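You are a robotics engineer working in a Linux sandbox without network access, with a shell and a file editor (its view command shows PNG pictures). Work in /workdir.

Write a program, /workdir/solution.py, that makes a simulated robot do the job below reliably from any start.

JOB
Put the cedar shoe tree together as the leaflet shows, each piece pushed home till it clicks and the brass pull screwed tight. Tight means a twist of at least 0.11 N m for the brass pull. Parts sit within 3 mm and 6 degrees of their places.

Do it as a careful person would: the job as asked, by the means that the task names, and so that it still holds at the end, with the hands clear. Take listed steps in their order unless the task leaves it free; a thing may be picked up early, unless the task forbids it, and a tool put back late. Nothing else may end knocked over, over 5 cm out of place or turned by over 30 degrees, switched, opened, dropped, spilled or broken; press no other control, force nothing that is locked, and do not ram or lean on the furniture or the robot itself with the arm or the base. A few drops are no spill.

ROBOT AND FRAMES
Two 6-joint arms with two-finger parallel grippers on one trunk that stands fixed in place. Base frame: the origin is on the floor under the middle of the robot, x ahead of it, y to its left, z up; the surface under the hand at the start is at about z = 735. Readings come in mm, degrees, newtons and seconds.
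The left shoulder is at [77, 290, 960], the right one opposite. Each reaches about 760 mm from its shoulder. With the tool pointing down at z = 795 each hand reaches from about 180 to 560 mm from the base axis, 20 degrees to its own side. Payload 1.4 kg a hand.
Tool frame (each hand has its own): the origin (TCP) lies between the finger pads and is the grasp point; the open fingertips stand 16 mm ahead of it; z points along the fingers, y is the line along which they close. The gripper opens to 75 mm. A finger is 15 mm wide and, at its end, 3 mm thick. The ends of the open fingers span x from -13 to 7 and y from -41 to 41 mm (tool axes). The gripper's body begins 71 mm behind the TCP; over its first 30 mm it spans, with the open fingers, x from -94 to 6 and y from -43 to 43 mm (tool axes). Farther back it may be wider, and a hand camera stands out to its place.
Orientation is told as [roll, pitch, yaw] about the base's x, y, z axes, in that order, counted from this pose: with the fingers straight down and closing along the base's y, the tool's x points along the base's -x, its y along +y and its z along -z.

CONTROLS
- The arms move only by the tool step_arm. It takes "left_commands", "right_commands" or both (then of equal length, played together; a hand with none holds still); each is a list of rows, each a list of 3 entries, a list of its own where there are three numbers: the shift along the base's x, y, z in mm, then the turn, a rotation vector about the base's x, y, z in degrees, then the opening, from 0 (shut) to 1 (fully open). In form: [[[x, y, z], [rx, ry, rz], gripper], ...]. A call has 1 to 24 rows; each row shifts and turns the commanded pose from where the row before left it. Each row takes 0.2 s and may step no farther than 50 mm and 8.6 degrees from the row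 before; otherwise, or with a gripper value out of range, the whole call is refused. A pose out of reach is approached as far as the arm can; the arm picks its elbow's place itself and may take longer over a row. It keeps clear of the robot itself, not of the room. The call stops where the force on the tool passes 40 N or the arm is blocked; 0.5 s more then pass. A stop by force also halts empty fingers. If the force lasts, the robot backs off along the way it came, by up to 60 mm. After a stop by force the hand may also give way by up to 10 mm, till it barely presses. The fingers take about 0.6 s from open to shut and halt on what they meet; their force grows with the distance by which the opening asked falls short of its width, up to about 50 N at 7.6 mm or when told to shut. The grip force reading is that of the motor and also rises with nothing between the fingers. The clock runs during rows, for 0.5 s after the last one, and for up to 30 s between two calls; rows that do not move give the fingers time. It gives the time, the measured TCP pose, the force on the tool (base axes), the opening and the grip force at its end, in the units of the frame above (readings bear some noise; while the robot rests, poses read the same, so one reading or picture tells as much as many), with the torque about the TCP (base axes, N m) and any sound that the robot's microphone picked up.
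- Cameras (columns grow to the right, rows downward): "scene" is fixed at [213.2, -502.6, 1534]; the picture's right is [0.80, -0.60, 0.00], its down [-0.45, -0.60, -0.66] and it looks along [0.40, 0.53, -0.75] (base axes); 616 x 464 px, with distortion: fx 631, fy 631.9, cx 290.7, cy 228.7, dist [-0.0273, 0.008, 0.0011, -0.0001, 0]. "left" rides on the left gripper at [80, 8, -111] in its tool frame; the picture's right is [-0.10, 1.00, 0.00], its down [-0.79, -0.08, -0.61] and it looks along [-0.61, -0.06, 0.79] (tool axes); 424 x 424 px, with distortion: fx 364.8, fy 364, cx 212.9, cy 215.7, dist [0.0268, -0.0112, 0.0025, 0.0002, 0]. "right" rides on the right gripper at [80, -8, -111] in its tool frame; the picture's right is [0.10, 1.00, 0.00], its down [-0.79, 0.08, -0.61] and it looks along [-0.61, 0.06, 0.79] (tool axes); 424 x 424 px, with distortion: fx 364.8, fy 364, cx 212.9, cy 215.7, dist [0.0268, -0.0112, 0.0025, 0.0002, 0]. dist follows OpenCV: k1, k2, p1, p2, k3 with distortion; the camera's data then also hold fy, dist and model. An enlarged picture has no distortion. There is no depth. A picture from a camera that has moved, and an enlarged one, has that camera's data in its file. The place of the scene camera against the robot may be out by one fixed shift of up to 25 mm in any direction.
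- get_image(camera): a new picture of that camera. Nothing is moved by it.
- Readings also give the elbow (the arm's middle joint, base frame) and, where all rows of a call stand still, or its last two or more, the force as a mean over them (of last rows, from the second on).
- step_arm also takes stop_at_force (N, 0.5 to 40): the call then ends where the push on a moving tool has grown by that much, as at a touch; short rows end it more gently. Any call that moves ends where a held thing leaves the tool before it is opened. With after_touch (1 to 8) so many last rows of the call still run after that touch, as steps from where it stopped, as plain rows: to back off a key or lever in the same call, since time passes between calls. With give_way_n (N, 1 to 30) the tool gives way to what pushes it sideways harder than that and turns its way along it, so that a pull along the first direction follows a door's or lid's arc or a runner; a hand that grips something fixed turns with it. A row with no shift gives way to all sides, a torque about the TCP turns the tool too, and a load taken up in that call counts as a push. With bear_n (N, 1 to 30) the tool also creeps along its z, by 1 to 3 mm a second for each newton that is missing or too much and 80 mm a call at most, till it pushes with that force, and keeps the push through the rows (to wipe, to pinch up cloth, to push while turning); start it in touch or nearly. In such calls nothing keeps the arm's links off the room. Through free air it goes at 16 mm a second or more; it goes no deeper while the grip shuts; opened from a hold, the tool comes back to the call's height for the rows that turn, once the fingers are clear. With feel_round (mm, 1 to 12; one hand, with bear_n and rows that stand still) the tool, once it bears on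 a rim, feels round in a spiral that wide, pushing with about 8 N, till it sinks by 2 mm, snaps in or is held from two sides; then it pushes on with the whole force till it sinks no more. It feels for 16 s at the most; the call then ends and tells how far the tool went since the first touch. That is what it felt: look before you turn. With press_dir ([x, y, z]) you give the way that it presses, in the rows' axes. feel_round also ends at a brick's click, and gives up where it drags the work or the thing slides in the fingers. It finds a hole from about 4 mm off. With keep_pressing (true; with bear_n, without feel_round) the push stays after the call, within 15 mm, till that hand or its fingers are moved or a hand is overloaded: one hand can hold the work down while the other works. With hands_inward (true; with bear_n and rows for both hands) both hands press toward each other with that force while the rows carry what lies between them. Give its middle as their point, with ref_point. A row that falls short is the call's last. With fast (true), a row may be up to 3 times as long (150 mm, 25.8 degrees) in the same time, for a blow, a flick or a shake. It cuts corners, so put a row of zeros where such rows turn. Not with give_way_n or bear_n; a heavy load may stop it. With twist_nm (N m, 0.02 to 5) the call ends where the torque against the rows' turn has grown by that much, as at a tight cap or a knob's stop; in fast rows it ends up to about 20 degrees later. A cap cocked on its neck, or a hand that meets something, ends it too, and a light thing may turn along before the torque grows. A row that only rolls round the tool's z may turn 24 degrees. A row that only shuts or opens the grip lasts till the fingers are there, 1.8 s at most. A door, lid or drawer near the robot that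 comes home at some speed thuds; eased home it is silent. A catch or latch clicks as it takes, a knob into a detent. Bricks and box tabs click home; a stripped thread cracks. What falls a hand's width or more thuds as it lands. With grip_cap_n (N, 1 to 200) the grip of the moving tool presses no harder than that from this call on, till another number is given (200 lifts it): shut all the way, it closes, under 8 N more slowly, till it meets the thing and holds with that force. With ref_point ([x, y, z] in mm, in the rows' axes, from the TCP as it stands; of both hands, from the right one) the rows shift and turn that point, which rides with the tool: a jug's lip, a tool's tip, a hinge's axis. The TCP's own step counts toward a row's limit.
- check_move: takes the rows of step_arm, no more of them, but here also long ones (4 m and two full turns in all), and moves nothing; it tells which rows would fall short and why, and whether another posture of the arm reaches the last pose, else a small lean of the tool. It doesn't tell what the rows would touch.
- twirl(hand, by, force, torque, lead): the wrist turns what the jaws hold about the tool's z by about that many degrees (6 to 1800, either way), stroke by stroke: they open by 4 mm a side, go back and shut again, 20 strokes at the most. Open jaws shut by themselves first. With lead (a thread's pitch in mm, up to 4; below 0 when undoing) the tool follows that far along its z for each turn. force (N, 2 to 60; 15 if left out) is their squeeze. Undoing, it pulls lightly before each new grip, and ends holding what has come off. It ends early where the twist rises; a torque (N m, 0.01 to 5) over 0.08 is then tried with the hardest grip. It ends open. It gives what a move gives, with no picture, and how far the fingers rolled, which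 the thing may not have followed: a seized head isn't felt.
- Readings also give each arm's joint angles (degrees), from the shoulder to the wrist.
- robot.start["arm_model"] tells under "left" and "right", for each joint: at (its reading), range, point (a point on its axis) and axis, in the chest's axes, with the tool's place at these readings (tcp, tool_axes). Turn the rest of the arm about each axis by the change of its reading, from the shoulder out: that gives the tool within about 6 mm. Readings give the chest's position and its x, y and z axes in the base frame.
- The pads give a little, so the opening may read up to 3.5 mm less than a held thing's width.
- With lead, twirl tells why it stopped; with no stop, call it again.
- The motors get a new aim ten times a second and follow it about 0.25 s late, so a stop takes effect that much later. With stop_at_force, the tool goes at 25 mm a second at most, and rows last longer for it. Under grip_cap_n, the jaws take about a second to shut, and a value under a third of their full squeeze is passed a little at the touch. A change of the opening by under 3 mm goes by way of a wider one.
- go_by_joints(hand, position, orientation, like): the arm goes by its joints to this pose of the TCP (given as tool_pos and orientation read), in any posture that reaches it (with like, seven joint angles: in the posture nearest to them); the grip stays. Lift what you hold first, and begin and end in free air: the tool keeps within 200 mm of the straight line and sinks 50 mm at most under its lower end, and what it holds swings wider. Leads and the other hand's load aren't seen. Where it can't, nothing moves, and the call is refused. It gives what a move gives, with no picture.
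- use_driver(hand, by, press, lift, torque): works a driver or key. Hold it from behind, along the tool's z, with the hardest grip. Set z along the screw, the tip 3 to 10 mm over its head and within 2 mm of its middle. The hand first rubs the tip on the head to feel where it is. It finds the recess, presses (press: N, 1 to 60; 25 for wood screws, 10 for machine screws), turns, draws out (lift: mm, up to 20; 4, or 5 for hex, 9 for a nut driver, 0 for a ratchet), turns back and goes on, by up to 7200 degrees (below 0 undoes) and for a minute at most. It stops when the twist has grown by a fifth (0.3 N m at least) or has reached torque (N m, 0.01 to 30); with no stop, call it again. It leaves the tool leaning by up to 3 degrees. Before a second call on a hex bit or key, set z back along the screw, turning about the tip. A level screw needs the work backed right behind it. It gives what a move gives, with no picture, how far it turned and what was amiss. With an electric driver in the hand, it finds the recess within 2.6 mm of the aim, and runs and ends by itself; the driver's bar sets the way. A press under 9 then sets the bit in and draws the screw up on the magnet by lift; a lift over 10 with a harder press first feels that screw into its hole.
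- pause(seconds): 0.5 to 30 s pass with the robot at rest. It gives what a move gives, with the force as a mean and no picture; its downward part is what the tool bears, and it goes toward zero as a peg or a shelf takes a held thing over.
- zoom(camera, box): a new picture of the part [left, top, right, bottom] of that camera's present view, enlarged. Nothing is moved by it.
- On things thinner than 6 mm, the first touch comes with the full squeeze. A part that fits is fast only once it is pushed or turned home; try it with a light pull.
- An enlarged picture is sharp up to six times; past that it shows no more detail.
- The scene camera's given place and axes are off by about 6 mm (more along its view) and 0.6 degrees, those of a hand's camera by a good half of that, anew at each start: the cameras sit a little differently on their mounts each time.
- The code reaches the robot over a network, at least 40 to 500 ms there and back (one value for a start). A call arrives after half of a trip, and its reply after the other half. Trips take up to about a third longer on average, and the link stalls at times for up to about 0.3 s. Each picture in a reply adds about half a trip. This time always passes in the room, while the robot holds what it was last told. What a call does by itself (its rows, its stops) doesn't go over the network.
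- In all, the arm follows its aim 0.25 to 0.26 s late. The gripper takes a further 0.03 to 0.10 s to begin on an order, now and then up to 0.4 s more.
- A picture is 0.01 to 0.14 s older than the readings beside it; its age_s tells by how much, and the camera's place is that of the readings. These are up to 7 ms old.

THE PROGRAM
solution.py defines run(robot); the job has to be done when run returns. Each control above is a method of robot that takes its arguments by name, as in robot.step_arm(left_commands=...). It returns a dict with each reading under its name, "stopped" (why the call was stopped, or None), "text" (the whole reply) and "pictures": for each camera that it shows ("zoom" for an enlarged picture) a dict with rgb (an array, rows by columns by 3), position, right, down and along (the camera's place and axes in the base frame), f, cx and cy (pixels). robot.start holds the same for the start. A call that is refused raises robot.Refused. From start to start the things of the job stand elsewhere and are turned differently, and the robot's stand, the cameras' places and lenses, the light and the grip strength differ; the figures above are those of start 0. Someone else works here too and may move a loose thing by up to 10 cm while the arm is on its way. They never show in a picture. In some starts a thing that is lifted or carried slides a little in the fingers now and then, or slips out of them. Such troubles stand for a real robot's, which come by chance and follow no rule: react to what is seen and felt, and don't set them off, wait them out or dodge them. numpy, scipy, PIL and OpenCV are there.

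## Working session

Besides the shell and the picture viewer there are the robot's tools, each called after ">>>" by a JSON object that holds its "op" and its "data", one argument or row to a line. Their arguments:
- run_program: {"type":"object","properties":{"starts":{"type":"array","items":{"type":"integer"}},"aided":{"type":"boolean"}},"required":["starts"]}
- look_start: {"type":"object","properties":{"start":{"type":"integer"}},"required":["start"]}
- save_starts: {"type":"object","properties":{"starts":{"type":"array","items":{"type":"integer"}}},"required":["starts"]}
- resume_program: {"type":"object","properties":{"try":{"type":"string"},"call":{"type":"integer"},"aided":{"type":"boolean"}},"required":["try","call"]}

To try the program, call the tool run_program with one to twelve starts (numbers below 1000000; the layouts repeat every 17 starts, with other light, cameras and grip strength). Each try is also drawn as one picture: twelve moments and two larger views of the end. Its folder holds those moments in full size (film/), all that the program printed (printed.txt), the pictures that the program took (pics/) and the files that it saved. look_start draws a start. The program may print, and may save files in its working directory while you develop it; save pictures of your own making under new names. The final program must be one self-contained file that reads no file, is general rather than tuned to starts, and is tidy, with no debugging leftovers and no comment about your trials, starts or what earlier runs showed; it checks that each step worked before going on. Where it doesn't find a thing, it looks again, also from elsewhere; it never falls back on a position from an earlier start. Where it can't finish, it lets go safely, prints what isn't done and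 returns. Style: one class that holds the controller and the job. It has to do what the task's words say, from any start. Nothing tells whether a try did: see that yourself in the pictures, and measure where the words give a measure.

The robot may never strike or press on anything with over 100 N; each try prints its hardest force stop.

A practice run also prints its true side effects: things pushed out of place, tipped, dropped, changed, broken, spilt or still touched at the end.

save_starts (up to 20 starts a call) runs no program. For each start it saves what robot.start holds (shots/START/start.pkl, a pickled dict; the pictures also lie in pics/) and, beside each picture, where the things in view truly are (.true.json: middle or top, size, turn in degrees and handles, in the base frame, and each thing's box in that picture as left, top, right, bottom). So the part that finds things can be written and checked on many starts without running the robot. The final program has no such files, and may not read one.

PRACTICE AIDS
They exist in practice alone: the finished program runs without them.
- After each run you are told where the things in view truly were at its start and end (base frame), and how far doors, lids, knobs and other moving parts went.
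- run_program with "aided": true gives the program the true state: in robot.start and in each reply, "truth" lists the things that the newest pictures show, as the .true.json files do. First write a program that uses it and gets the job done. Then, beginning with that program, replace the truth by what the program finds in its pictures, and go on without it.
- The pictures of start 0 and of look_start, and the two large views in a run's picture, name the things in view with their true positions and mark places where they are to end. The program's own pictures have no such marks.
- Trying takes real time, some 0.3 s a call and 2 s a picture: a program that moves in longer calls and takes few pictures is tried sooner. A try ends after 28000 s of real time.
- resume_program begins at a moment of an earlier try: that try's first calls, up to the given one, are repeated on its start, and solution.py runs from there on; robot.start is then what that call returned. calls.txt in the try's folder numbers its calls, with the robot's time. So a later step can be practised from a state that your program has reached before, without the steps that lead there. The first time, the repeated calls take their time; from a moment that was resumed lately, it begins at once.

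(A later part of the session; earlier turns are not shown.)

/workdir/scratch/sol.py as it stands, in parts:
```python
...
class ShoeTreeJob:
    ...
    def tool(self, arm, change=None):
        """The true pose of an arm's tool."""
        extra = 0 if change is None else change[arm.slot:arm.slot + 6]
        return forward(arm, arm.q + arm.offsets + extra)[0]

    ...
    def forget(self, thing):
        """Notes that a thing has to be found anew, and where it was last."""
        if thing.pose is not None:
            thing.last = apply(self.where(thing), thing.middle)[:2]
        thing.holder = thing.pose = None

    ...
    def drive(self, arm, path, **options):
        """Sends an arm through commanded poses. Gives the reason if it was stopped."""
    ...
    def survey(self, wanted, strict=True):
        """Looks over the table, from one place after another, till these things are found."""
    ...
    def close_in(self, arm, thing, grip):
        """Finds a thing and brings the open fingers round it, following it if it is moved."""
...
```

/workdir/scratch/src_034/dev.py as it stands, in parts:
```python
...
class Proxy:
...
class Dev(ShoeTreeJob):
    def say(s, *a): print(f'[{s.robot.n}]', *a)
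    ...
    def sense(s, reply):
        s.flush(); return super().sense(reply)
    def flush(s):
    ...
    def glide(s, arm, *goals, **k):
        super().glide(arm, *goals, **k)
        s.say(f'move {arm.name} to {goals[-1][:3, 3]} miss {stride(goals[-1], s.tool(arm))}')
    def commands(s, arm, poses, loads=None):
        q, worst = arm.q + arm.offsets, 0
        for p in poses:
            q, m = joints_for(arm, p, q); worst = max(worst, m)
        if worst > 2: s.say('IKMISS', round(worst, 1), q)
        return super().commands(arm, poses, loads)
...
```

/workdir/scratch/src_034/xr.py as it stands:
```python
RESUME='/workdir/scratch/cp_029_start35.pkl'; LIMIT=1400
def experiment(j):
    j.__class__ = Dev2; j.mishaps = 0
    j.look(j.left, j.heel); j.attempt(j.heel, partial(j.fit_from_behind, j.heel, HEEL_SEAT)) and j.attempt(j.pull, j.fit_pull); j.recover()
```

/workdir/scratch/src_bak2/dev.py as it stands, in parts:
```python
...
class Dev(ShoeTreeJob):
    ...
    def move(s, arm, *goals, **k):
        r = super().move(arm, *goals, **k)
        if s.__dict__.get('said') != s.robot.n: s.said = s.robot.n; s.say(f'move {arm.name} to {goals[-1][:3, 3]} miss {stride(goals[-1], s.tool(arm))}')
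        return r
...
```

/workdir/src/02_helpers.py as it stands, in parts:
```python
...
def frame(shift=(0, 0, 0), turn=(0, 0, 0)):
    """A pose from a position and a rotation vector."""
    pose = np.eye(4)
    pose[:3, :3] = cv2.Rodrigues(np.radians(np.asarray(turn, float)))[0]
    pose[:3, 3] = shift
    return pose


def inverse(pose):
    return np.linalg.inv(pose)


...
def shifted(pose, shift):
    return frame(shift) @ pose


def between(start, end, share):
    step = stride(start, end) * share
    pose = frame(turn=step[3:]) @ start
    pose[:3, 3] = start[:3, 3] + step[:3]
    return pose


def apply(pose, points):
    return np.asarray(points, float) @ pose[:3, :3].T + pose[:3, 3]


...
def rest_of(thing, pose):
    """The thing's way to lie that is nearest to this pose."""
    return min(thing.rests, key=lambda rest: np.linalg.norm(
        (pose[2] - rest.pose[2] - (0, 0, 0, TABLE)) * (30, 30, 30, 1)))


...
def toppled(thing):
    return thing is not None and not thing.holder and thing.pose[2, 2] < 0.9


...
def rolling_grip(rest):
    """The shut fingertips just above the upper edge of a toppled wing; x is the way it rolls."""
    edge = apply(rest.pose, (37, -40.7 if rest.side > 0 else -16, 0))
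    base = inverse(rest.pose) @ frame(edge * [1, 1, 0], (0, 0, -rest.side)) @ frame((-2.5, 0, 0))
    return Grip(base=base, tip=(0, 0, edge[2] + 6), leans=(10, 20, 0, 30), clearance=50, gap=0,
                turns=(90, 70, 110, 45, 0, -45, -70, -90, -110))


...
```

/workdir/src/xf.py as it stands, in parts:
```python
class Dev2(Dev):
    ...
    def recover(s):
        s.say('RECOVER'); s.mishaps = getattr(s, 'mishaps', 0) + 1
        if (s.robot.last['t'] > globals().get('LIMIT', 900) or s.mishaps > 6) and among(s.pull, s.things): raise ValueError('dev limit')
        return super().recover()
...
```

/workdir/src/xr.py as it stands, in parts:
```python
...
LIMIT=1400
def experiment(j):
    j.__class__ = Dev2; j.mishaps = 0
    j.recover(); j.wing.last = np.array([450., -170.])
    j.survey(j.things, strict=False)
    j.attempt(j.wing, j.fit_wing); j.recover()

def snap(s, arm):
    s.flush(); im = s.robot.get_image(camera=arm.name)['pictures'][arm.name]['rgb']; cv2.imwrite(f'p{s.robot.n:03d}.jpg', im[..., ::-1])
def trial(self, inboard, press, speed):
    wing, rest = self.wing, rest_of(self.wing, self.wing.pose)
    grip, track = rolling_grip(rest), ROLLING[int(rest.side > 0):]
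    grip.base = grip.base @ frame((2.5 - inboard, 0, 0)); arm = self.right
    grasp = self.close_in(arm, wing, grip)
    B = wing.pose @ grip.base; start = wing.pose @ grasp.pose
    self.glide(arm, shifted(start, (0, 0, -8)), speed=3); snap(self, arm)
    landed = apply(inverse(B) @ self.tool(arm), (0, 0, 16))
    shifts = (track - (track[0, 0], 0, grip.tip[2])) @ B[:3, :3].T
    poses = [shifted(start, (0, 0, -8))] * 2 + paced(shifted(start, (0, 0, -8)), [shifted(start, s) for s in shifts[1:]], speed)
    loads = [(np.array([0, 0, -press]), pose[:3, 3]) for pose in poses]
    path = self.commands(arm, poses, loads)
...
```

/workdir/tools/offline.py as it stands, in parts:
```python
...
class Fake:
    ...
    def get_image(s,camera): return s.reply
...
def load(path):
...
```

View /workdir/scratch/a.png

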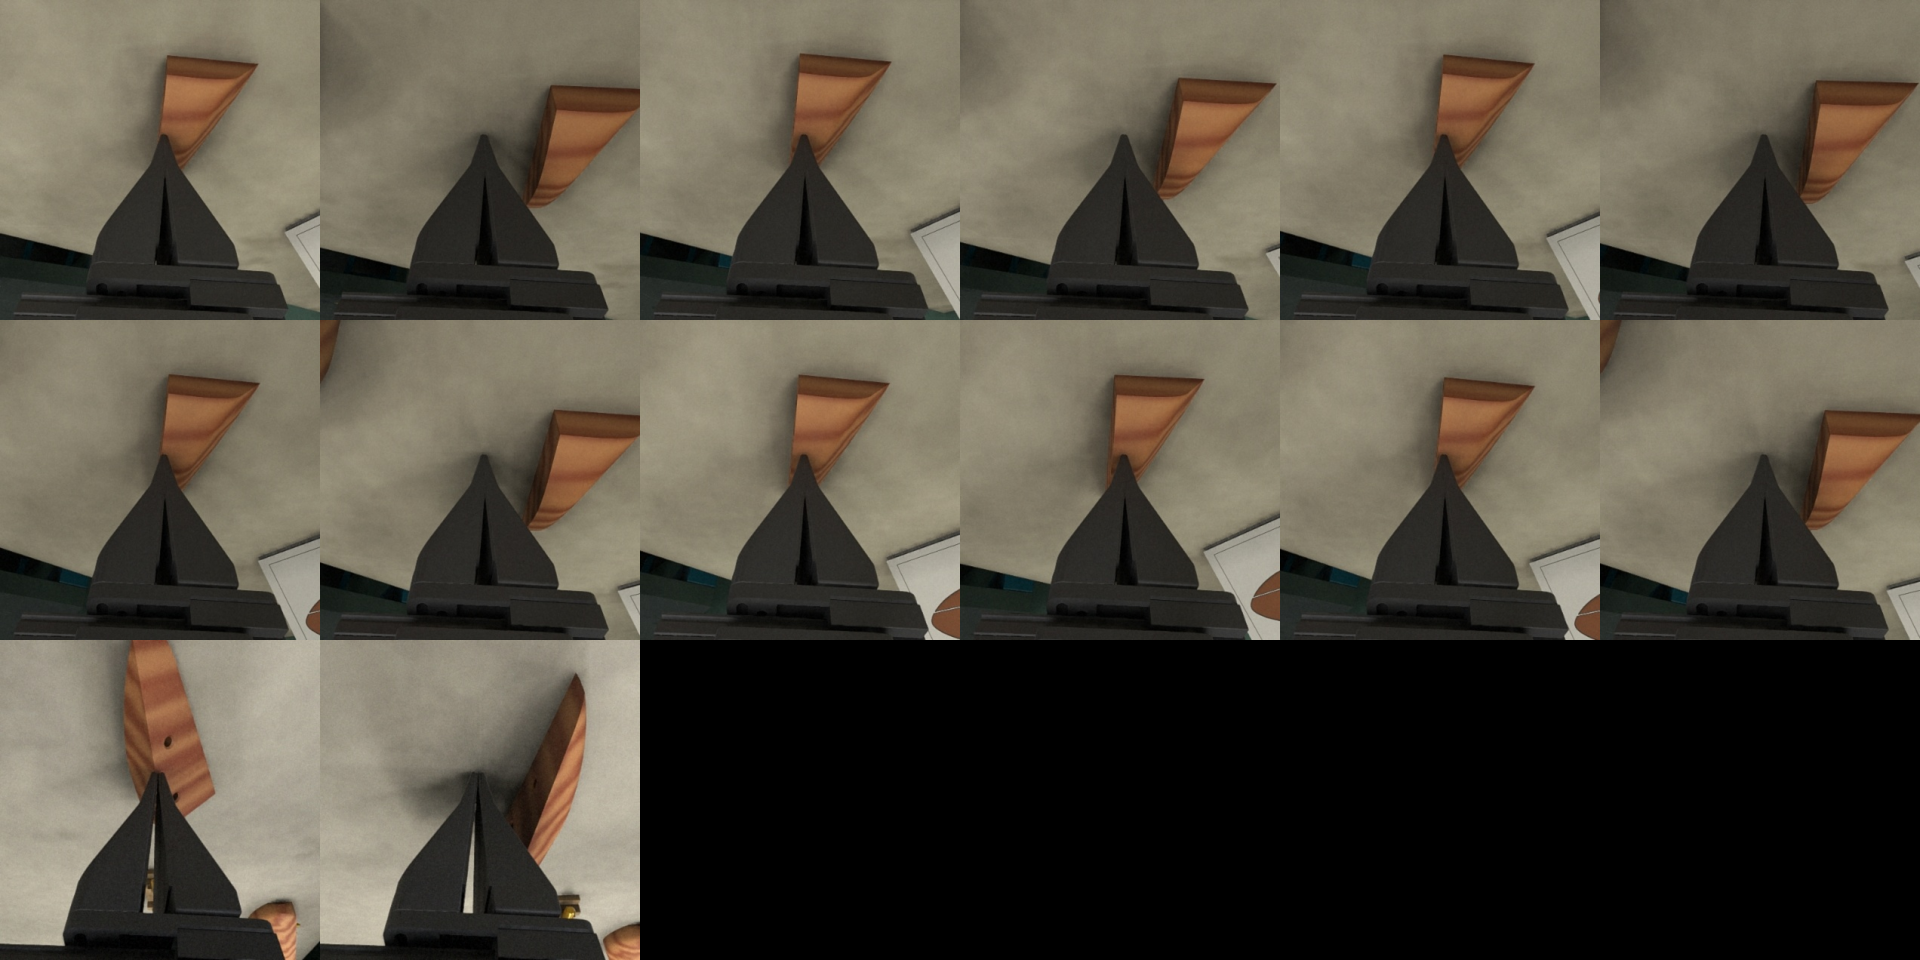

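```bash
cd /workdir && python3 - <<'E'
s=open('src/xr.py').read()
s=s[:s.index('def experiment')]+'''
def experiment(j):
    j.__class__ = Dev2; j.mishaps = 0; self = j
    j.recover(); j.wing.last = np.array([450., -170.])
    j.survey([j.wing])
    for inboard, press in (4.5, 1.5), (7, 1.0):
        if not toppled(j.wing): break
        wing, rest = self.wing, rest_of(self.wing, self.wing.pose)
        grip = rolling_grip(rest); grip.base = grip.base @ frame((2.5 - inboard, 0, 0)); arm = self.right
        grasp = self.close_in(arm, wing, grip)
        B = wing.pose @ grip.base; start = wing.pose @ grasp.pose
        self.glide(arm, shifted(start, (0, 0, -6)), speed=3); snap(self, arm)
        for x, z in [(0, 25), (3, 25), (6, 25), (9, 24.5), (11, 24), (13, 23), (15, 22), (17, 20.5), (19, 19), (21, 17), (23, 15)]:
            pose = shifted(start, B[:3, :3] @ (x, 0, z - grip.tip[2]))
            self.drive(arm, self.commands(arm, [pose], [(np.array([0, 0, -press]), pose[:3, 3])]) * 2); snap(self, arm)
            self.say('STEP', x, z, apply(inverse(B) @ self.tool(arm), (0, 0, 16)), self.robot.last['right_force'])
        self.move(arm, shifted(self.tool(arm), B[:3, :3] @ (8, 0, 60)), speed=12)
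        self.forget(wing); self.survey([wing])
'''
open('src/xr.py','w').write(s)
E
tools/build.sh src/dev.py src/xf.py src/xr.py
```

```text
(no output)
```

>>> {"op": "resume_program", "data": {
  "try": "034_start108",
  "call": 45
}}

```text
start 108: the program ran to its end; ended at 113 s after 14 calls; force stops 0; side effects: wt wing is still touched; picture: runs/042_start108/film.png
truly, at the start (base frame, mm): cedar toe block middle [499.0, -49.0, 761.0], turned -168.0 degrees; cedar side wing middle [484.0, -184.0, 759.0], turned -12.0 degrees; brass tube middle [361.0, 142.0, 753.0], turned 142.0 degrees; brass tube middle [392.0, 117.0, 753.0], turned 142.0 degrees; cedar heel block middle [517.0, 211.0, 760.0], turned 32.0 degrees; brass pull middle [580.0, 14.0, 749.0], turned 82.0 degrees; tube rest middle [377.0, 129.0, 744.0], turned -128.0 degrees; pivot pin middle [380.0, 328.0, 759.0], turned 180.0 degrees; last pin middle [380.0, 380.0, 773.0], turned 180.0 degrees; pin block middle [380.0, 380.0, 749.0], turned -90.0 degrees; pivot pin middle [380.0, 432.0, 759.0], turned 180.0 degrees; knurled nut middle [455.0, 375.0, 744.0], turned 180.0 degrees; tie bar middle [517.0, 375.0, 740.0], turned -88.0 degrees; height ring middle [455.0, 435.0, 741.0], turned 180.0 degrees
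truly, at the end (base frame, mm): cedar toe block middle [319.0, -208.0, 761.0], turned -178.0 degrees; cedar side wing middle [490.0, -168.0, 748.0], turned 26.0 degrees; brass tube middle [361.0, 142.0, 753.0], turned 142.0 degrees; brass tube middle [392.0, 117.0, 753.0], turned 142.0 degrees; cedar heel block middle [517.0, 211.0, 760.0], turned 32.0 degrees; brass pull middle [580.0, 14.0, 749.0], turned 82.0 degrees; last pin middle [380.0, 380.0, 773.0], turned 180.0 degrees; pivot pin middle [380.0, 432.0, 759.0], turned 180.0 degrees; pivot pin middle [380.0, 328.0, 759.0], turned 180.0 degrees; pin block middle [380.0, 380.0, 749.0], turned -90.0 degrees; knurled nut middle [455.0, 375.0, 744.0], turned 180.0 degrees; height ring middle [455.0, 435.0, 741.0], turned 180.0 degrees; tube rest middle [377.0, 129.0, 744.0], turned -128.0 degrees; shoe tree leaflet middle [738.0, -13.0, 868.0], turned -91.0 degrees; tie bar middle [517.0, 375.0, 740.0], turned -88.0 degrees; clamp arm middle [448.0, 746.0, 748.0], turned -93.0 degrees
NameError: name 'snap' is not defined
[14] CHECKPOINT end t 113.3
```

```bash
cd /workdir; grep -h -E "STEP|Error" runs/042_start108/log.txt | cut -c1-200; python3 - <<'E'
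import glob,cv2,numpy as np
ims=[cv2.resize(cv2.imread(f)[40:280,140:380],(320,320),interpolation=cv2.INTER_CUBIC) for f in sorted(glob.glob('/workdir/runs/042_start108/p*.jpg'))]
while len(ims)%6: ims.append(ims[0]*0)
cv2.imwrite('/workdir/scratch/a.png',np.vstack([np.hstack(ims[i:i+6]) for i in range(0,len(ims),6)]))
E
```

```text
NameError: name 'snap' is not definedTraceback (most recent call last):
  File "<stdin>", line 4, in <module>
    return _nx.concatenate(arrs, 0, dtype=dtype, casting=casting)
           ~~~~~~~~~~~~~~~^^^^^^^^^^^^^^^^^^^^^^^^^^^^^^^^^^^^^^^
ValueError: need at least one array to concatenate
```

View /workdir/scratch/a.png

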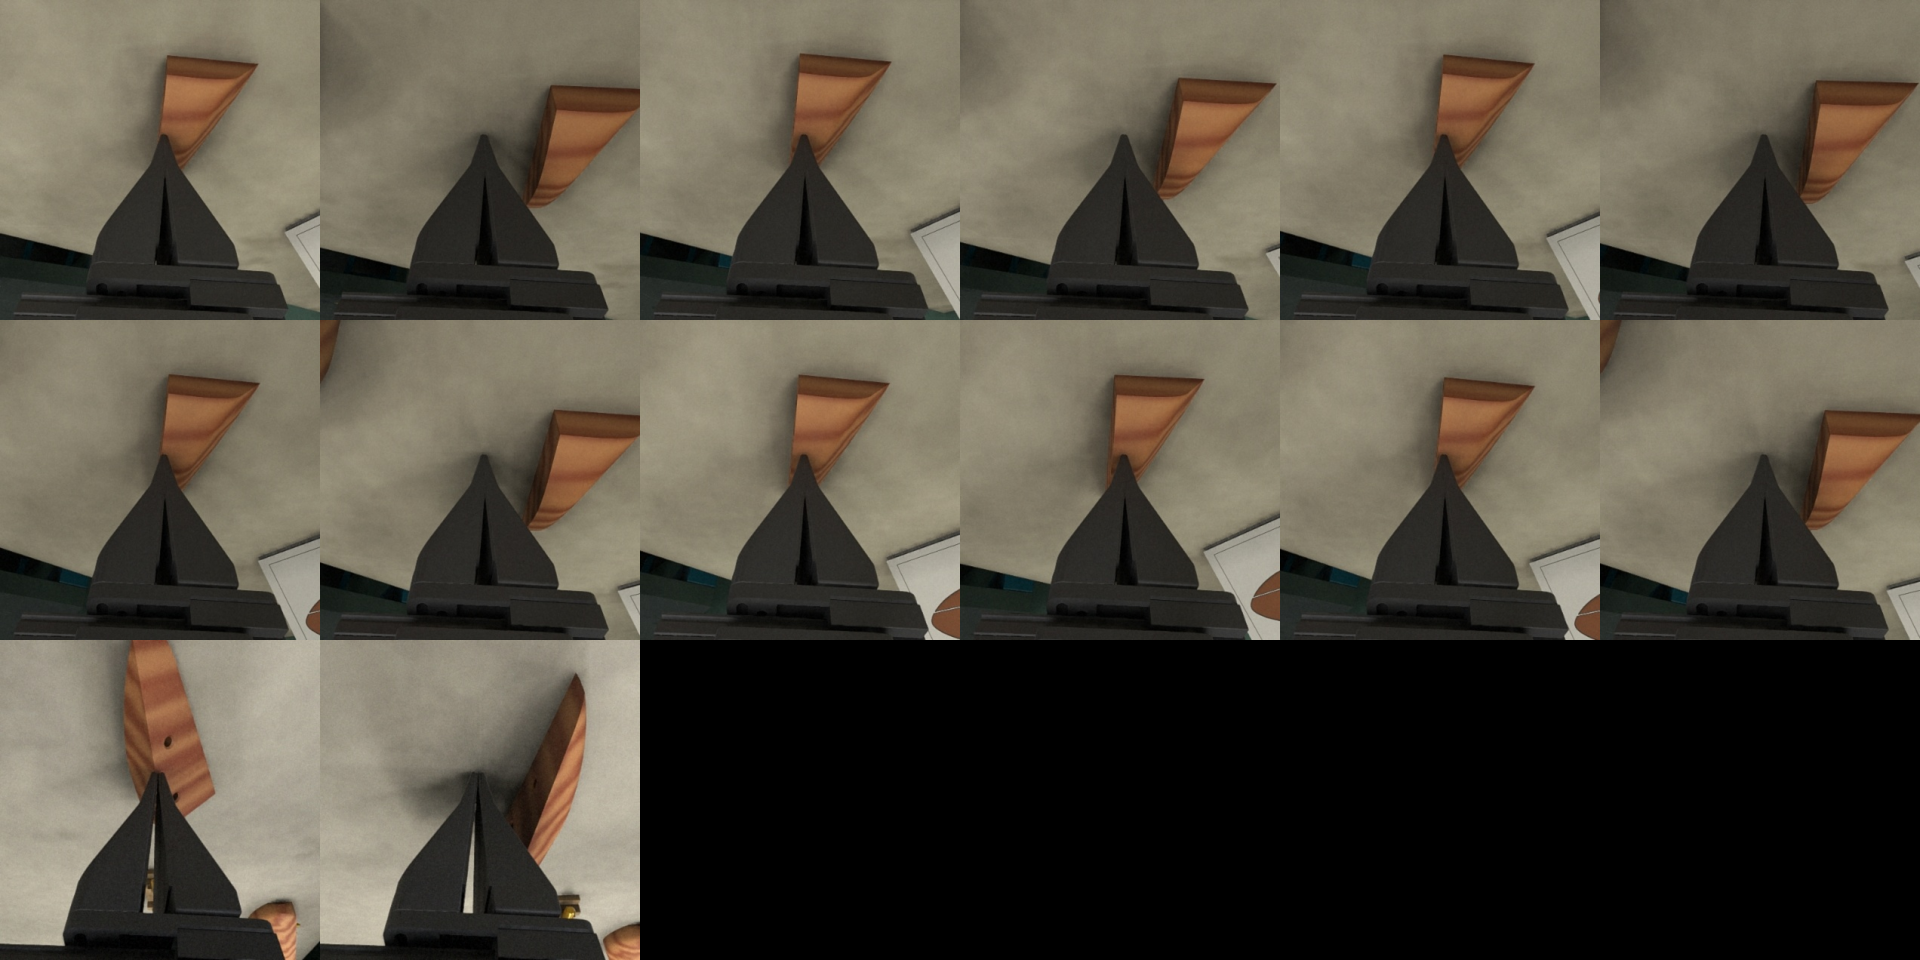

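```bash
cd /workdir && cat > scratch/xbase.py <<'E'
def boot(robot, path=None):
    START = 108 if robot.start['t'] < 100 else 109
    st = pickle.load(open(f'/workdir/shots/{START}/start.pkl', 'rb')); now = robot.start
    p = Proxy(robot, 0); p.start = st; job = Dev(p)
    job.sense(now)
    for a in job.arms: a.command, a.astray, a.opening = a.read, True, 1.0
    return job
LIMIT=1400
def snap(s, arm):
    s.flush(); im = s.robot.get_image(camera=arm.name)['pictures'][arm.name]['rgb']; cv2.imwrite(f'p{s.robot.n:03d}.jpg', im[..., ::-1])
E
python3 - <<'E'
s=open('/workdir/src/xr.py').read()
s=s[s.rindex('def experiment'):]
open('/workdir/src/xr.py','w').write(open('/workdir/scratch/xbase.py').read()+s)
E
cat > tools/crop.py <<'E'
import glob,cv2,sys,numpy as np
ims=[cv2.resize(cv2.imread(f)[40:280,140:380],(320,320),interpolation=cv2.INTER_CUBIC) for d in sys.argv[1:] for f in sorted(glob.glob(f'/workdir/runs/{d}/p*.jpg'))]
while len(ims)%6: ims.append(ims[0]*0)
cv2.imwrite('/workdir/scratch/a.png',np.vstack([np.hstack(ims[i:i+6]) for i in range(0,len(ims),6)]))
E
tools/build.sh src/dev.py src/xf.py src/xr.py
```

```text
(no output)
```

>>> {"op": "resume_program", "data": {
  "try": "034_start108",
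  "call": 45
}}

```text
start 108: the program ran to its end; ended at 182 s after 75 calls; force stops 0; side effects: none; picture: runs/043_start108/film.png
truly, at the start (base frame, mm): cedar toe block middle [499.0, -49.0, 761.0], turned -168.0 degrees; cedar side wing middle [484.0, -184.0, 759.0], turned -12.0 degrees; brass tube middle [361.0, 142.0, 753.0], turned 142.0 degrees; brass tube middle [392.0, 117.0, 753.0], turned 142.0 degrees; cedar heel block middle [517.0, 211.0, 760.0], turned 32.0 degrees; brass pull middle [580.0, 14.0, 749.0], turned 82.0 degrees; tube rest middle [377.0, 129.0, 744.0], turned -128.0 degrees; pivot pin middle [380.0, 328.0, 759.0], turned 180.0 degrees; last pin middle [380.0, 380.0, 773.0], turned 180.0 degrees; pin block middle [380.0, 380.0, 749.0], turned -90.0 degrees; pivot pin middle [380.0, 432.0, 759.0], turned 180.0 degrees; knurled nut middle [455.0, 375.0, 744.0], turned 180.0 degrees; tie bar middle [517.0, 375.0, 740.0], turned -88.0 degrees; height ring middle [455.0, 435.0, 741.0], turned 180.0 degrees
truly, at the end (base frame, mm): cedar toe block middle [319.0, -208.0, 761.0], turned -178.0 degrees; cedar side wing middle [489.0, -166.0, 748.0], turned 31.0 degrees; brass tube middle [361.0, 142.0, 753.0], turned 142.0 degrees; brass tube middle [392.0, 117.0, 753.0], turned 142.0 degrees; cedar heel block middle [517.0, 211.0, 760.0], turned 32.0 degrees; brass pull middle [580.0, 14.0, 749.0], turned 82.0 degrees; last pin middle [380.0, 380.0, 773.0], turned 180.0 degrees; pivot pin middle [380.0, 432.0, 759.0], turned 180.0 degrees; pin block middle [380.0, 380.0, 749.0], turned -90.0 degrees; height ring middle [455.0, 435.0, 741.0], turned 180.0 degrees; tie bar middle [517.0, 375.0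, 740.0], turned -88.0 degrees; tube rest middle [377.0, 129.0, 744.0], turned -128.0 degrees; clamp arm middle [448.0, 746.0, 748.0], turned -93.0 degrees
[75] CHECKPOINT end t 181.5
```

```bash
cd /workdir; grep -h -E "STEP|Error" runs/043_start108/log.txt | cut -c1-200; python3 tools/crop.py 043_start108
```

```text
[17] STEP 0 25 [ 0.6  0.7 26.3] [-0.8, 0.3, 2.7]
[19] STEP 3 25 [ 0.9  0.9 26.2] [0.9, 1.5, 2.1]
[21] STEP 6 25 [ 1.7 -1.  26.8] [5.7, 0.9, 1.2]
[23] STEP 9 24.5 [ 7.1  1.  26.5] [1.8, 0.0, 1.8]
[25] STEP 11 24 [ 9.9  0.4 25.8] [0.4, 0.7, 4.1]
[27] STEP 13 23 [15.3  1.2 24.4] [0.6, -0.1, 1.4]
[29] STEP 15 22 [19.9 -0.8 18.2] [-0.1, 0.1, 1.1]
[31] STEP 17 20.5 [20.3  0.9 18.6] [-4.4, -0.9, 0.1]
[33] STEP 19 19 [21.5 -0.7 16.9] [-0.5, 0.1, 0.0]
[35] STEP 21 17 [25.6 -0.1 13.1] [-0.3, -0.1, 0.5]
[37] STEP 23 15 [26.5 -0.7 10.8] [3.8, 1.8, -1.8]
[52] STEP 0 25 [-0.7  0.8 26.1] [0.3, -0.2, 2.6]
[54] STEP 3 25 [-0.5  1.1 26.2] [0.7, 0.4, 2.0]
[56] STEP 6 25 [ 3.1  1.2 26.2] [2.6, 0.4, 1.4]
[58] STEP 9 24.5 [ 3.8  0.7 26.3] [1.7, 1.1, 1.1]
[60] STEP 11 24 [ 9.3  0.8 26.5] [-0.5, 0.1, -1.7]
[62] STEP 13 23 [ 8.8  0.5 25.7] [1.3, 1.0, 4.4]
[64] STEP 15 22 [10.2  0.7 25.8] [-2.2, 0.1, 2.1]
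[66] STEP 17 20.5 [ 9.7  0.8 25.5] [-0.2, 0.2, 3.7]
[68] STEP 19 19 [10.2  0.5 25.4] [-0.6, -0.5, 6.1]
[70] STEP 21 17 [ 9.7  0.6 25.5] [0.9, 0.8, 5.8]
[72] STEP 23 15 [ 9.8  1.  25.5] [0.3, 1.2, 6.3]
```

View /workdir/scratch/a.png

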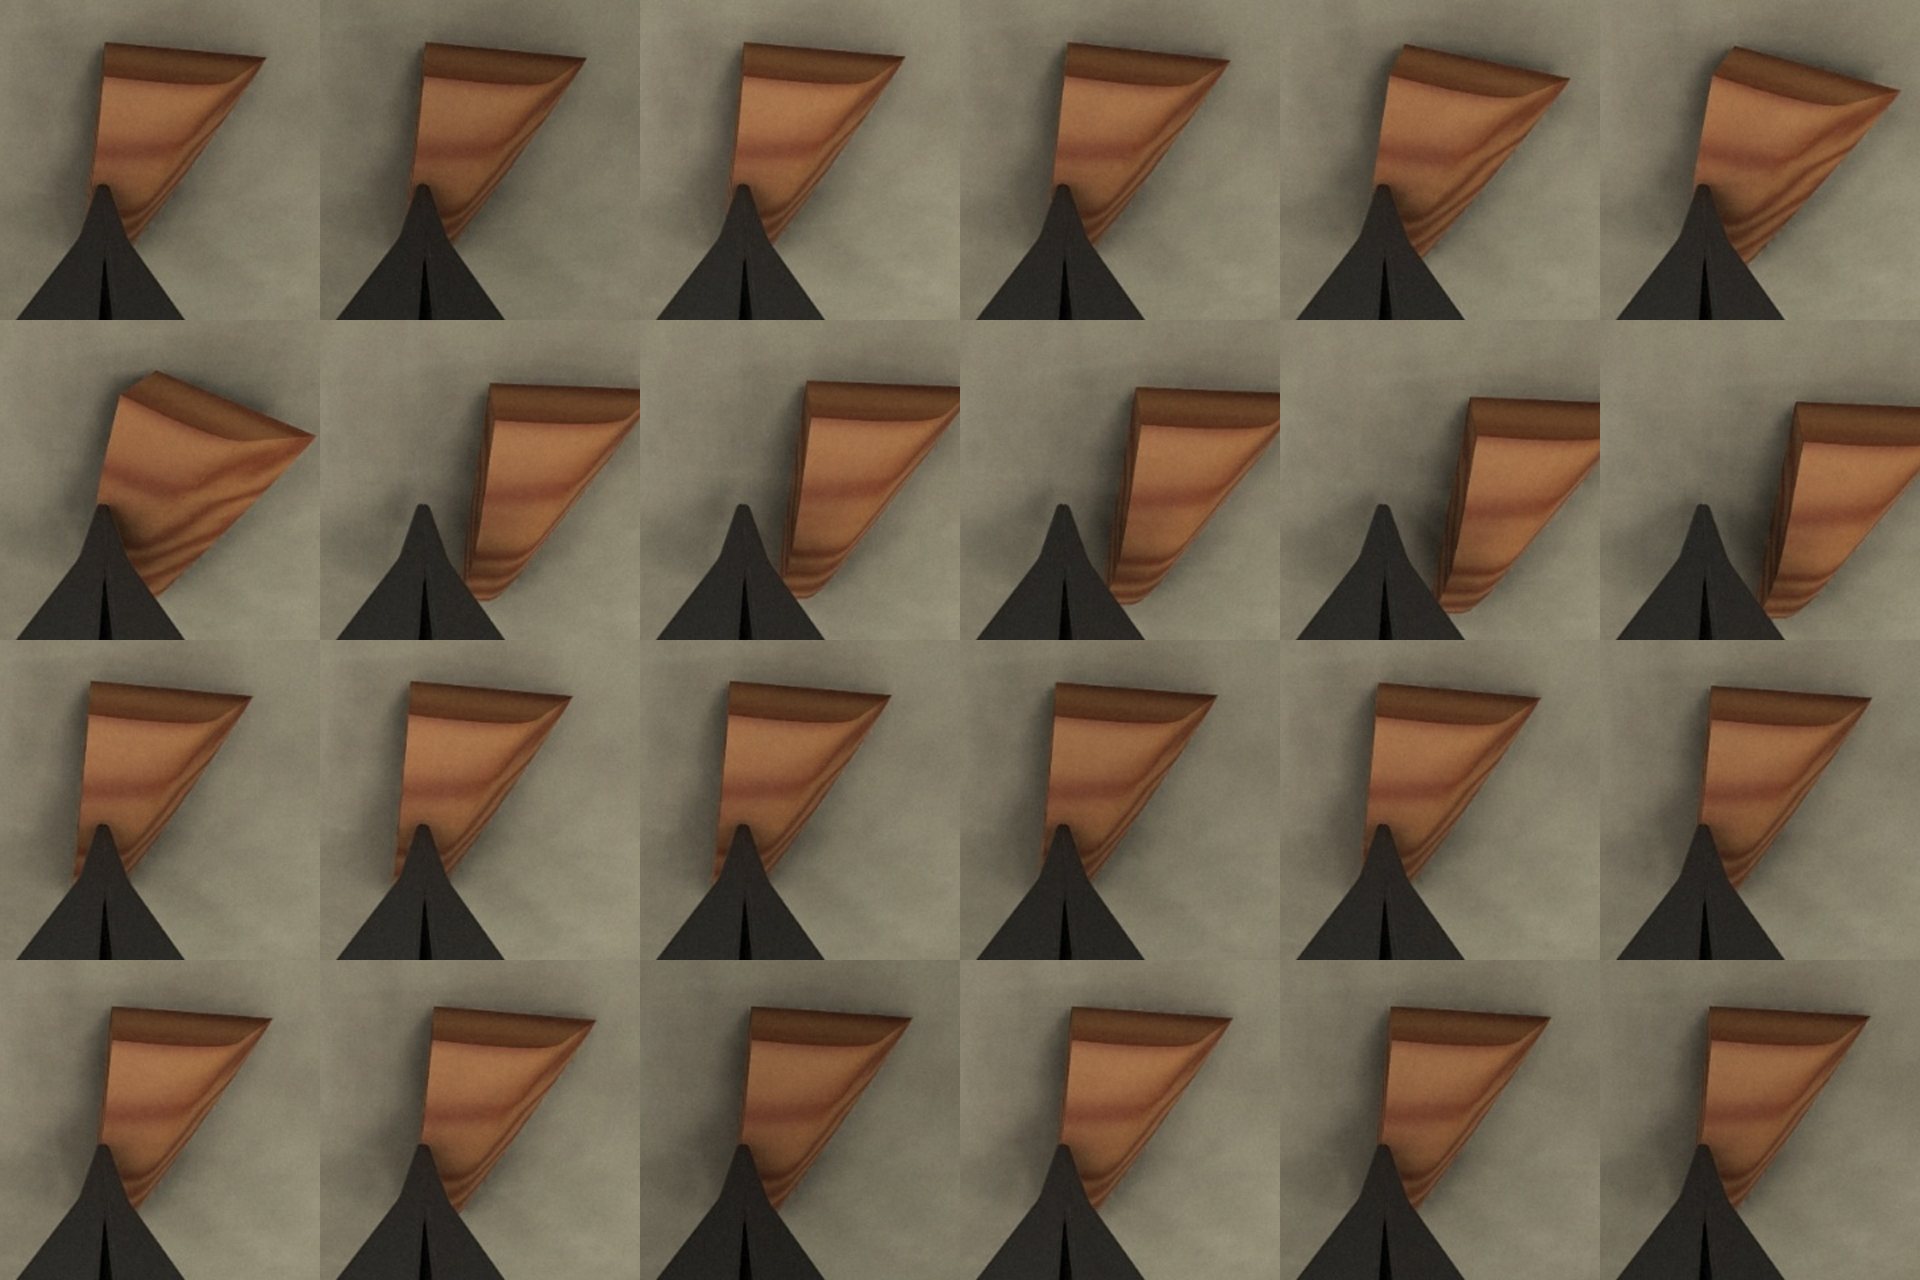

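```bash
cd /workdir && cp scratch/xbase.py src/xr.py && cat >> src/xr.py <<'E'
def experiment(j):
    j.__class__ = Dev2; j.mishaps = 0; self = j
    j.recover(); j.wing.last = np.array([450., -170.])
    j.survey([j.wing])
    for inboard, press, chunk, dphi in (5, 3, 2, 4), (5, 3, 50, 4), (7, 3, 50, 4), (5, 2, 50, 12), (5, 5, 50, 6):
        if not toppled(j.wing): break
        wing, rest = self.wing, rest_of(self.wing, self.wing.pose)
        grip = rolling_grip(rest); grip.base = grip.base @ frame((2.5 - inboard, 0, 0)); arm = self.right
        grasp = self.close_in(arm, wing, grip)
        B = wing.pose @ grip.base; start = wing.pose @ grasp.pose
        self.glide(arm, shifted(start, (0, 0, -7)), speed=3); snap(self, arm)
        d = inboard + 2.5; R = np.hypot(d, 24.7); p0 = -np.arctan2(d, 24.7)
        phis = np.r_[p0, p0, np.arange(p0, np.radians(66), np.radians(dphi))]
        poses = [shifted(start, B[:3, :3] @ (d + R * np.sin(p), 0, R * np.cos(p) - grip.tip[2])) for p in phis]
        loads = [(B[:3, :3] @ (-np.sin(p), 0, -np.cos(p)) * press, apply(pose, (0, 0, 16))) for p, pose in zip(phis, poses)]
        path = self.commands(arm, poses, loads)
        for i in range(0, len(path), chunk):
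            self.drive(arm, path[i:i + chunk]); snap(self, arm)
            self.say('STEP', round(np.degrees(phis[min(i + chunk, len(path)) - 1])), apply(inverse(B) @ self.tool(arm), (0, 0, 16)), self.robot.last['right_force'])
        self.move(arm, shifted(self.tool(arm), B[:3, :3] @ (12, 0, 8)), shifted(self.tool(arm), B[:3, :3] @ (22, 0, 60)), speed=12)
        self.forget(wing); self.survey([wing]); self.say('TRIAL', inboard, press, chunk, dphi, '->', rest_of(wing, wing.pose).tilt, wing.pose[:3, 3])
E
tools/build.sh src/dev.py src/xf.py src/xr.py
```

```text
(no output)
```

>>> {"op": "resume_program", "data": {
  "try": "034_start108",
  "call": 45
}}

```text
start 108: the program ran to its end; ended at 252 s after 96 calls; force stops 0; side effects: none; picture: runs/044_start108/film.png
truly, at the start (base frame, mm): cedar toe block middle [499.0, -49.0, 761.0], turned -168.0 degrees; cedar side wing middle [484.0, -184.0, 759.0], turned -12.0 degrees; brass tube middle [361.0, 142.0, 753.0], turned 142.0 degrees; brass tube middle [392.0, 117.0, 753.0], turned 142.0 degrees; cedar heel block middle [517.0, 211.0, 760.0], turned 32.0 degrees; brass pull middle [580.0, 14.0, 749.0], turned 82.0 degrees; tube rest middle [377.0, 129.0, 744.0], turned -128.0 degrees; pivot pin middle [380.0, 328.0, 759.0], turned 180.0 degrees; last pin middle [380.0, 380.0, 773.0], turned 180.0 degrees; pin block middle [380.0, 380.0, 749.0], turned -90.0 degrees; pivot pin middle [380.0, 432.0, 759.0], turned 180.0 degrees; knurled nut middle [455.0, 375.0, 744.0], turned 180.0 degrees; tie bar middle [517.0, 375.0, 740.0], turned -88.0 degrees; height ring middle [455.0, 435.0, 741.0], turned 180.0 degrees
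truly, at the end (base frame, mm): cedar toe block middle [319.0, -208.0, 761.0], turned -178.0 degrees; cedar side wing middle [492.0, -169.0, 748.0], turned 30.0 degrees; brass tube middle [361.0, 142.0, 753.0], turned 142.0 degrees; brass tube middle [392.0, 117.0, 753.0], turned 142.0 degrees; cedar heel block middle [517.0, 211.0, 760.0], turned 32.0 degrees; brass pull middle [580.0, 14.0, 749.0], turned 82.0 degrees; last pin middle [380.0, 380.0, 773.0], turned 180.0 degrees; pivot pin middle [380.0, 432.0, 759.0], turned 180.0 degrees; pin block middle [380.0, 380.0, 749.0], turned -90.0 degrees; knurled nut middle [455.0, 375.0, 744.0], turned 180.0 degrees; height ring middle [455.0, 435.0, 741.0], turned 180.0 degrees; tie bar middle [517.0, 375.0, 740.0], turned -88.0 degrees; tube rest middle [377.0, 129.0, 744.0], turned -128.0 degrees; clamp arm middle [448.0, 746.0, 748.0], turned -93.0 degrees
[96] CHECKPOINT end t 251.5
```

```bash
cd /workdir; d=$(ls runs | tail -1); grep -h -E "STEP|TRIAL|Error" runs/$d/log.txt | cut -c1-200; python3 tools/crop.py $d
```

```text
[17] STEP -17 [ 1.6  0.7 26.4] [0.0, 0.5, 3.4]
[19] STEP -13 [ 1.4  1.1 26.5] [1.3, 1.0, 2.5]
[21] STEP -5 [ 3.5  1.4 26.6] [2.2, 1.7, 1.8]
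[23] STEP 3 [ 3.9  1.2 26.6] [0.1, 1.1, 2.1]
[25] STEP 11 [ 4.1  1.4 26.6] [1.5, 1.2, 2.5]
[27] STEP 19 [ 5.9  0.5 26.6] [-1.7, -0.8, 2.7]
[29] STEP 27 [ 5.9  0.9 26.6] [0.1, 0.2, 3.1]
[31] STEP 35 [ 4.2  1.3 26.7] [0.9, 1.3, 2.8]
[33] STEP 43 [ 2.5  1.3 26.6] [1.4, 0.8, 3.4]
[35] STEP 51 [ 1.1  1.7 26.1] [1.6, 1.8, 2.3]
[37] STEP 59 [ 1.3  1.7 25.7] [1.7, 1.8, 6.3]
[39] STEP 63 [ 1.1  1.8 25.7] [-2.3, 0.6, 8.2]
[42] TRIAL 5 3 2 4 -> 90 [ 454.4 -130.4  718.8]
[52] STEP 63 [ 1.6  0.4 24.9] [0.5, 0.8, 7.0]
[55] TRIAL 5 3 50 4 -> 90 [ 453.2 -131.5  718.5]
[66] STEP 63 [ 1.8  0.8 25.2] [1.9, 0.9, 7.3]
[69] TRIAL 7 3 50 4 -> 90 [ 454.3 -131.8  718.4]
[79] STEP 55 [ 5.8 -0.5 26.7] [4.7, 2.6, 3.5]
[82] TRIAL 5 2 50 12 -> 90 [ 452.4 -132.5  718.7]
[93] STEP 61 [-7.6  2.  25.6] [-0.5, 1.6, 5.8]
[96] TRIAL 5 5 50 6 -> 90 [ 461.9 -130.9  718.5]
```

View /workdir/scratch/a.png

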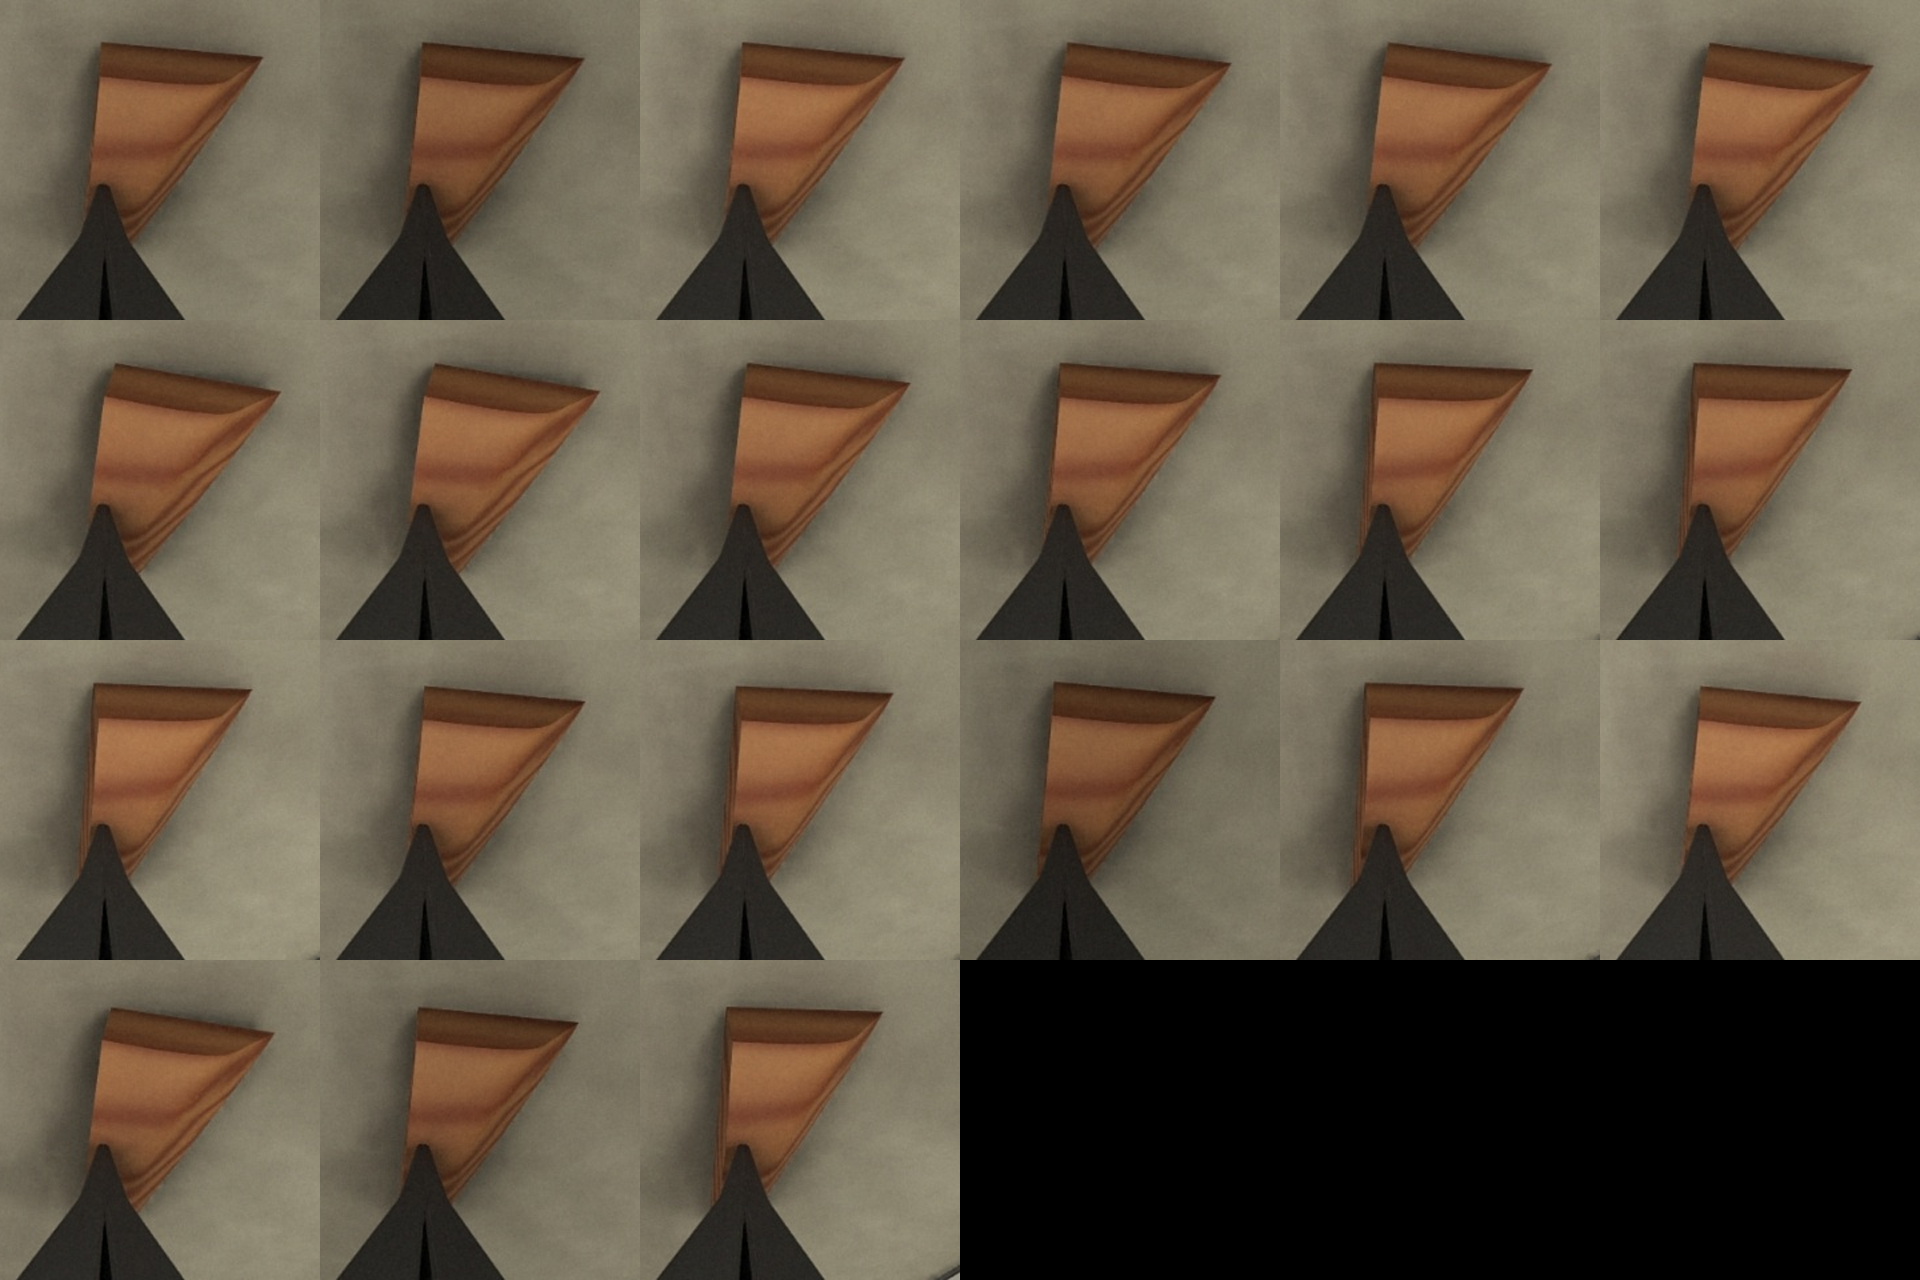

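```bash
cd /workdir && cp scratch/xbase.py src/xr.py && cat >> src/xr.py <<'E'
def experiment(j):
    j.__class__ = Dev2; j.mishaps = 0; self = j
    j.recover(); j.wing.last = np.array([450., -170.])
    j.survey([j.wing])
    for inboard, press, lead in (5, 2.5, 12), (6, 3, 16), (4, 2, 10):
        if not toppled(j.wing): break
        wing, rest = self.wing, rest_of(self.wing, self.wing.pose)
        grip = rolling_grip(rest); grip.base = grip.base @ frame((2.5 - inboard, 0, 0)); arm = self.right
        grasp = self.close_in(arm, wing, grip)
        B = wing.pose @ grip.base; start = wing.pose @ grasp.pose
        self.glide(arm, shifted(start, (0, 0, -7)), speed=3); snap(self, arm)
        d = inboard + 2.5; extra = 0; before = -99
        for count in range(16):
            x, _, z = apply(inverse(B) @ self.tool(arm), (0, 0, 16))
            phi = np.degrees(np.arctan2(x - d, z - 1)); R = np.hypot(x - d, z - 1)
            self.say('STEP', round(phi), round(R, 1), (round(x, 1), round(z, 1)), extra, self.robot.last['right_force'])
            if phi > 62 or R < 15: break
            extra = extra + 4 if phi < before + 3 else 0; before = phi
            p, a = np.radians([phi, phi + lead + extra]); R = min(R, 26)
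            pose = shifted(start, B[:3, :3] @ (d + R * np.sin(a), 0, 1 + R * np.cos(a) - grip.tip[2]))
            aim = self.commands(arm, [pose], [(B[:3, :3] @ (-np.sin(p), 0, -np.cos(p)) * press, apply(pose, (0, 0, 16)))])[-1]
            self.drive(arm, [between(arm.command, aim, 0.5), aim]); snap(self, arm)
        self.move(arm, shifted(self.tool(arm), B[:3, :3] @ (12, 0, 8)), shifted(self.tool(arm), B[:3, :3] @ (22, 0, 60)), speed=12)
        self.forget(wing); self.survey([wing]); self.say('TRIAL', inboard, press, lead, '->', rest_of(wing, wing.pose).tilt, wing.pose[:3, 3])
E
tools/build.sh src/dev.py src/xf.py src/xr.py
```

```text
(no output)
```

>>> {"op": "resume_program", "data": {
  "try": "034_start108",
  "call": 45
}}

```text
start 108: the program ran to its end; ended at 198 s after 77 calls; force stops 0; side effects: none; picture: runs/045_start108/film.png
truly, at the start (base frame, mm): cedar toe block middle [499.0, -49.0, 761.0], turned -168.0 degrees; cedar side wing middle [484.0, -184.0, 759.0], turned -12.0 degrees; brass tube middle [361.0, 142.0, 753.0], turned 142.0 degrees; brass tube middle [392.0, 117.0, 753.0], turned 142.0 degrees; cedar heel block middle [517.0, 211.0, 760.0], turned 32.0 degrees; brass pull middle [580.0, 14.0, 749.0], turned 82.0 degrees; tube rest middle [377.0, 129.0, 744.0], turned -128.0 degrees; pivot pin middle [380.0, 328.0, 759.0], turned 180.0 degrees; last pin middle [380.0, 380.0, 773.0], turned 180.0 degrees; pin block middle [380.0, 380.0, 749.0], turned -90.0 degrees; pivot pin middle [380.0, 432.0, 759.0], turned 180.0 degrees; knurled nut middle [455.0, 375.0, 744.0], turned 180.0 degrees; tie bar middle [517.0, 375.0, 740.0], turned -88.0 degrees; height ring middle [455.0, 435.0, 741.0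], turned 180.0 degrees
truly, at the end (base frame, mm): cedar toe block middle [319.0, -208.0, 761.0], turned -178.0 degrees; cedar side wing middle [490.0, -164.0, 748.0], turned 34.0 degrees; brass tube middle [361.0, 142.0, 753.0], turned 142.0 degrees; brass tube middle [392.0, 117.0, 753.0], turned 142.0 degrees; cedar heel block middle [517.0, 211.0, 760.0], turned 32.0 degrees; brass pull middle [580.0, 14.0, 749.0], turned 82.0 degrees; last pin middle [380.0, 380.0, 773.0], turned 180.0 degrees; pivot pin middle [380.0, 432.0, 759.0], turned 180.0 degrees; pin block middle [380.0, 380.0, 749.0], turned -90.0 degrees; knurled nut middle [455.0, 375.0, 744.0], turned 180.0 degrees; height ring middle [455.0, 435.0, 741.0], turned 180.0 degrees; tie bar middle [517.0, 375.0, 740.0], turned -88.0 degrees; tube rest middle [377.0, 129.0, 744.0], turned -128.0 degrees; clamp arm middle [448.0, 746.0, 748.0], turned -93.0 degrees
[77] CHECKPOINT end t 197.9
```

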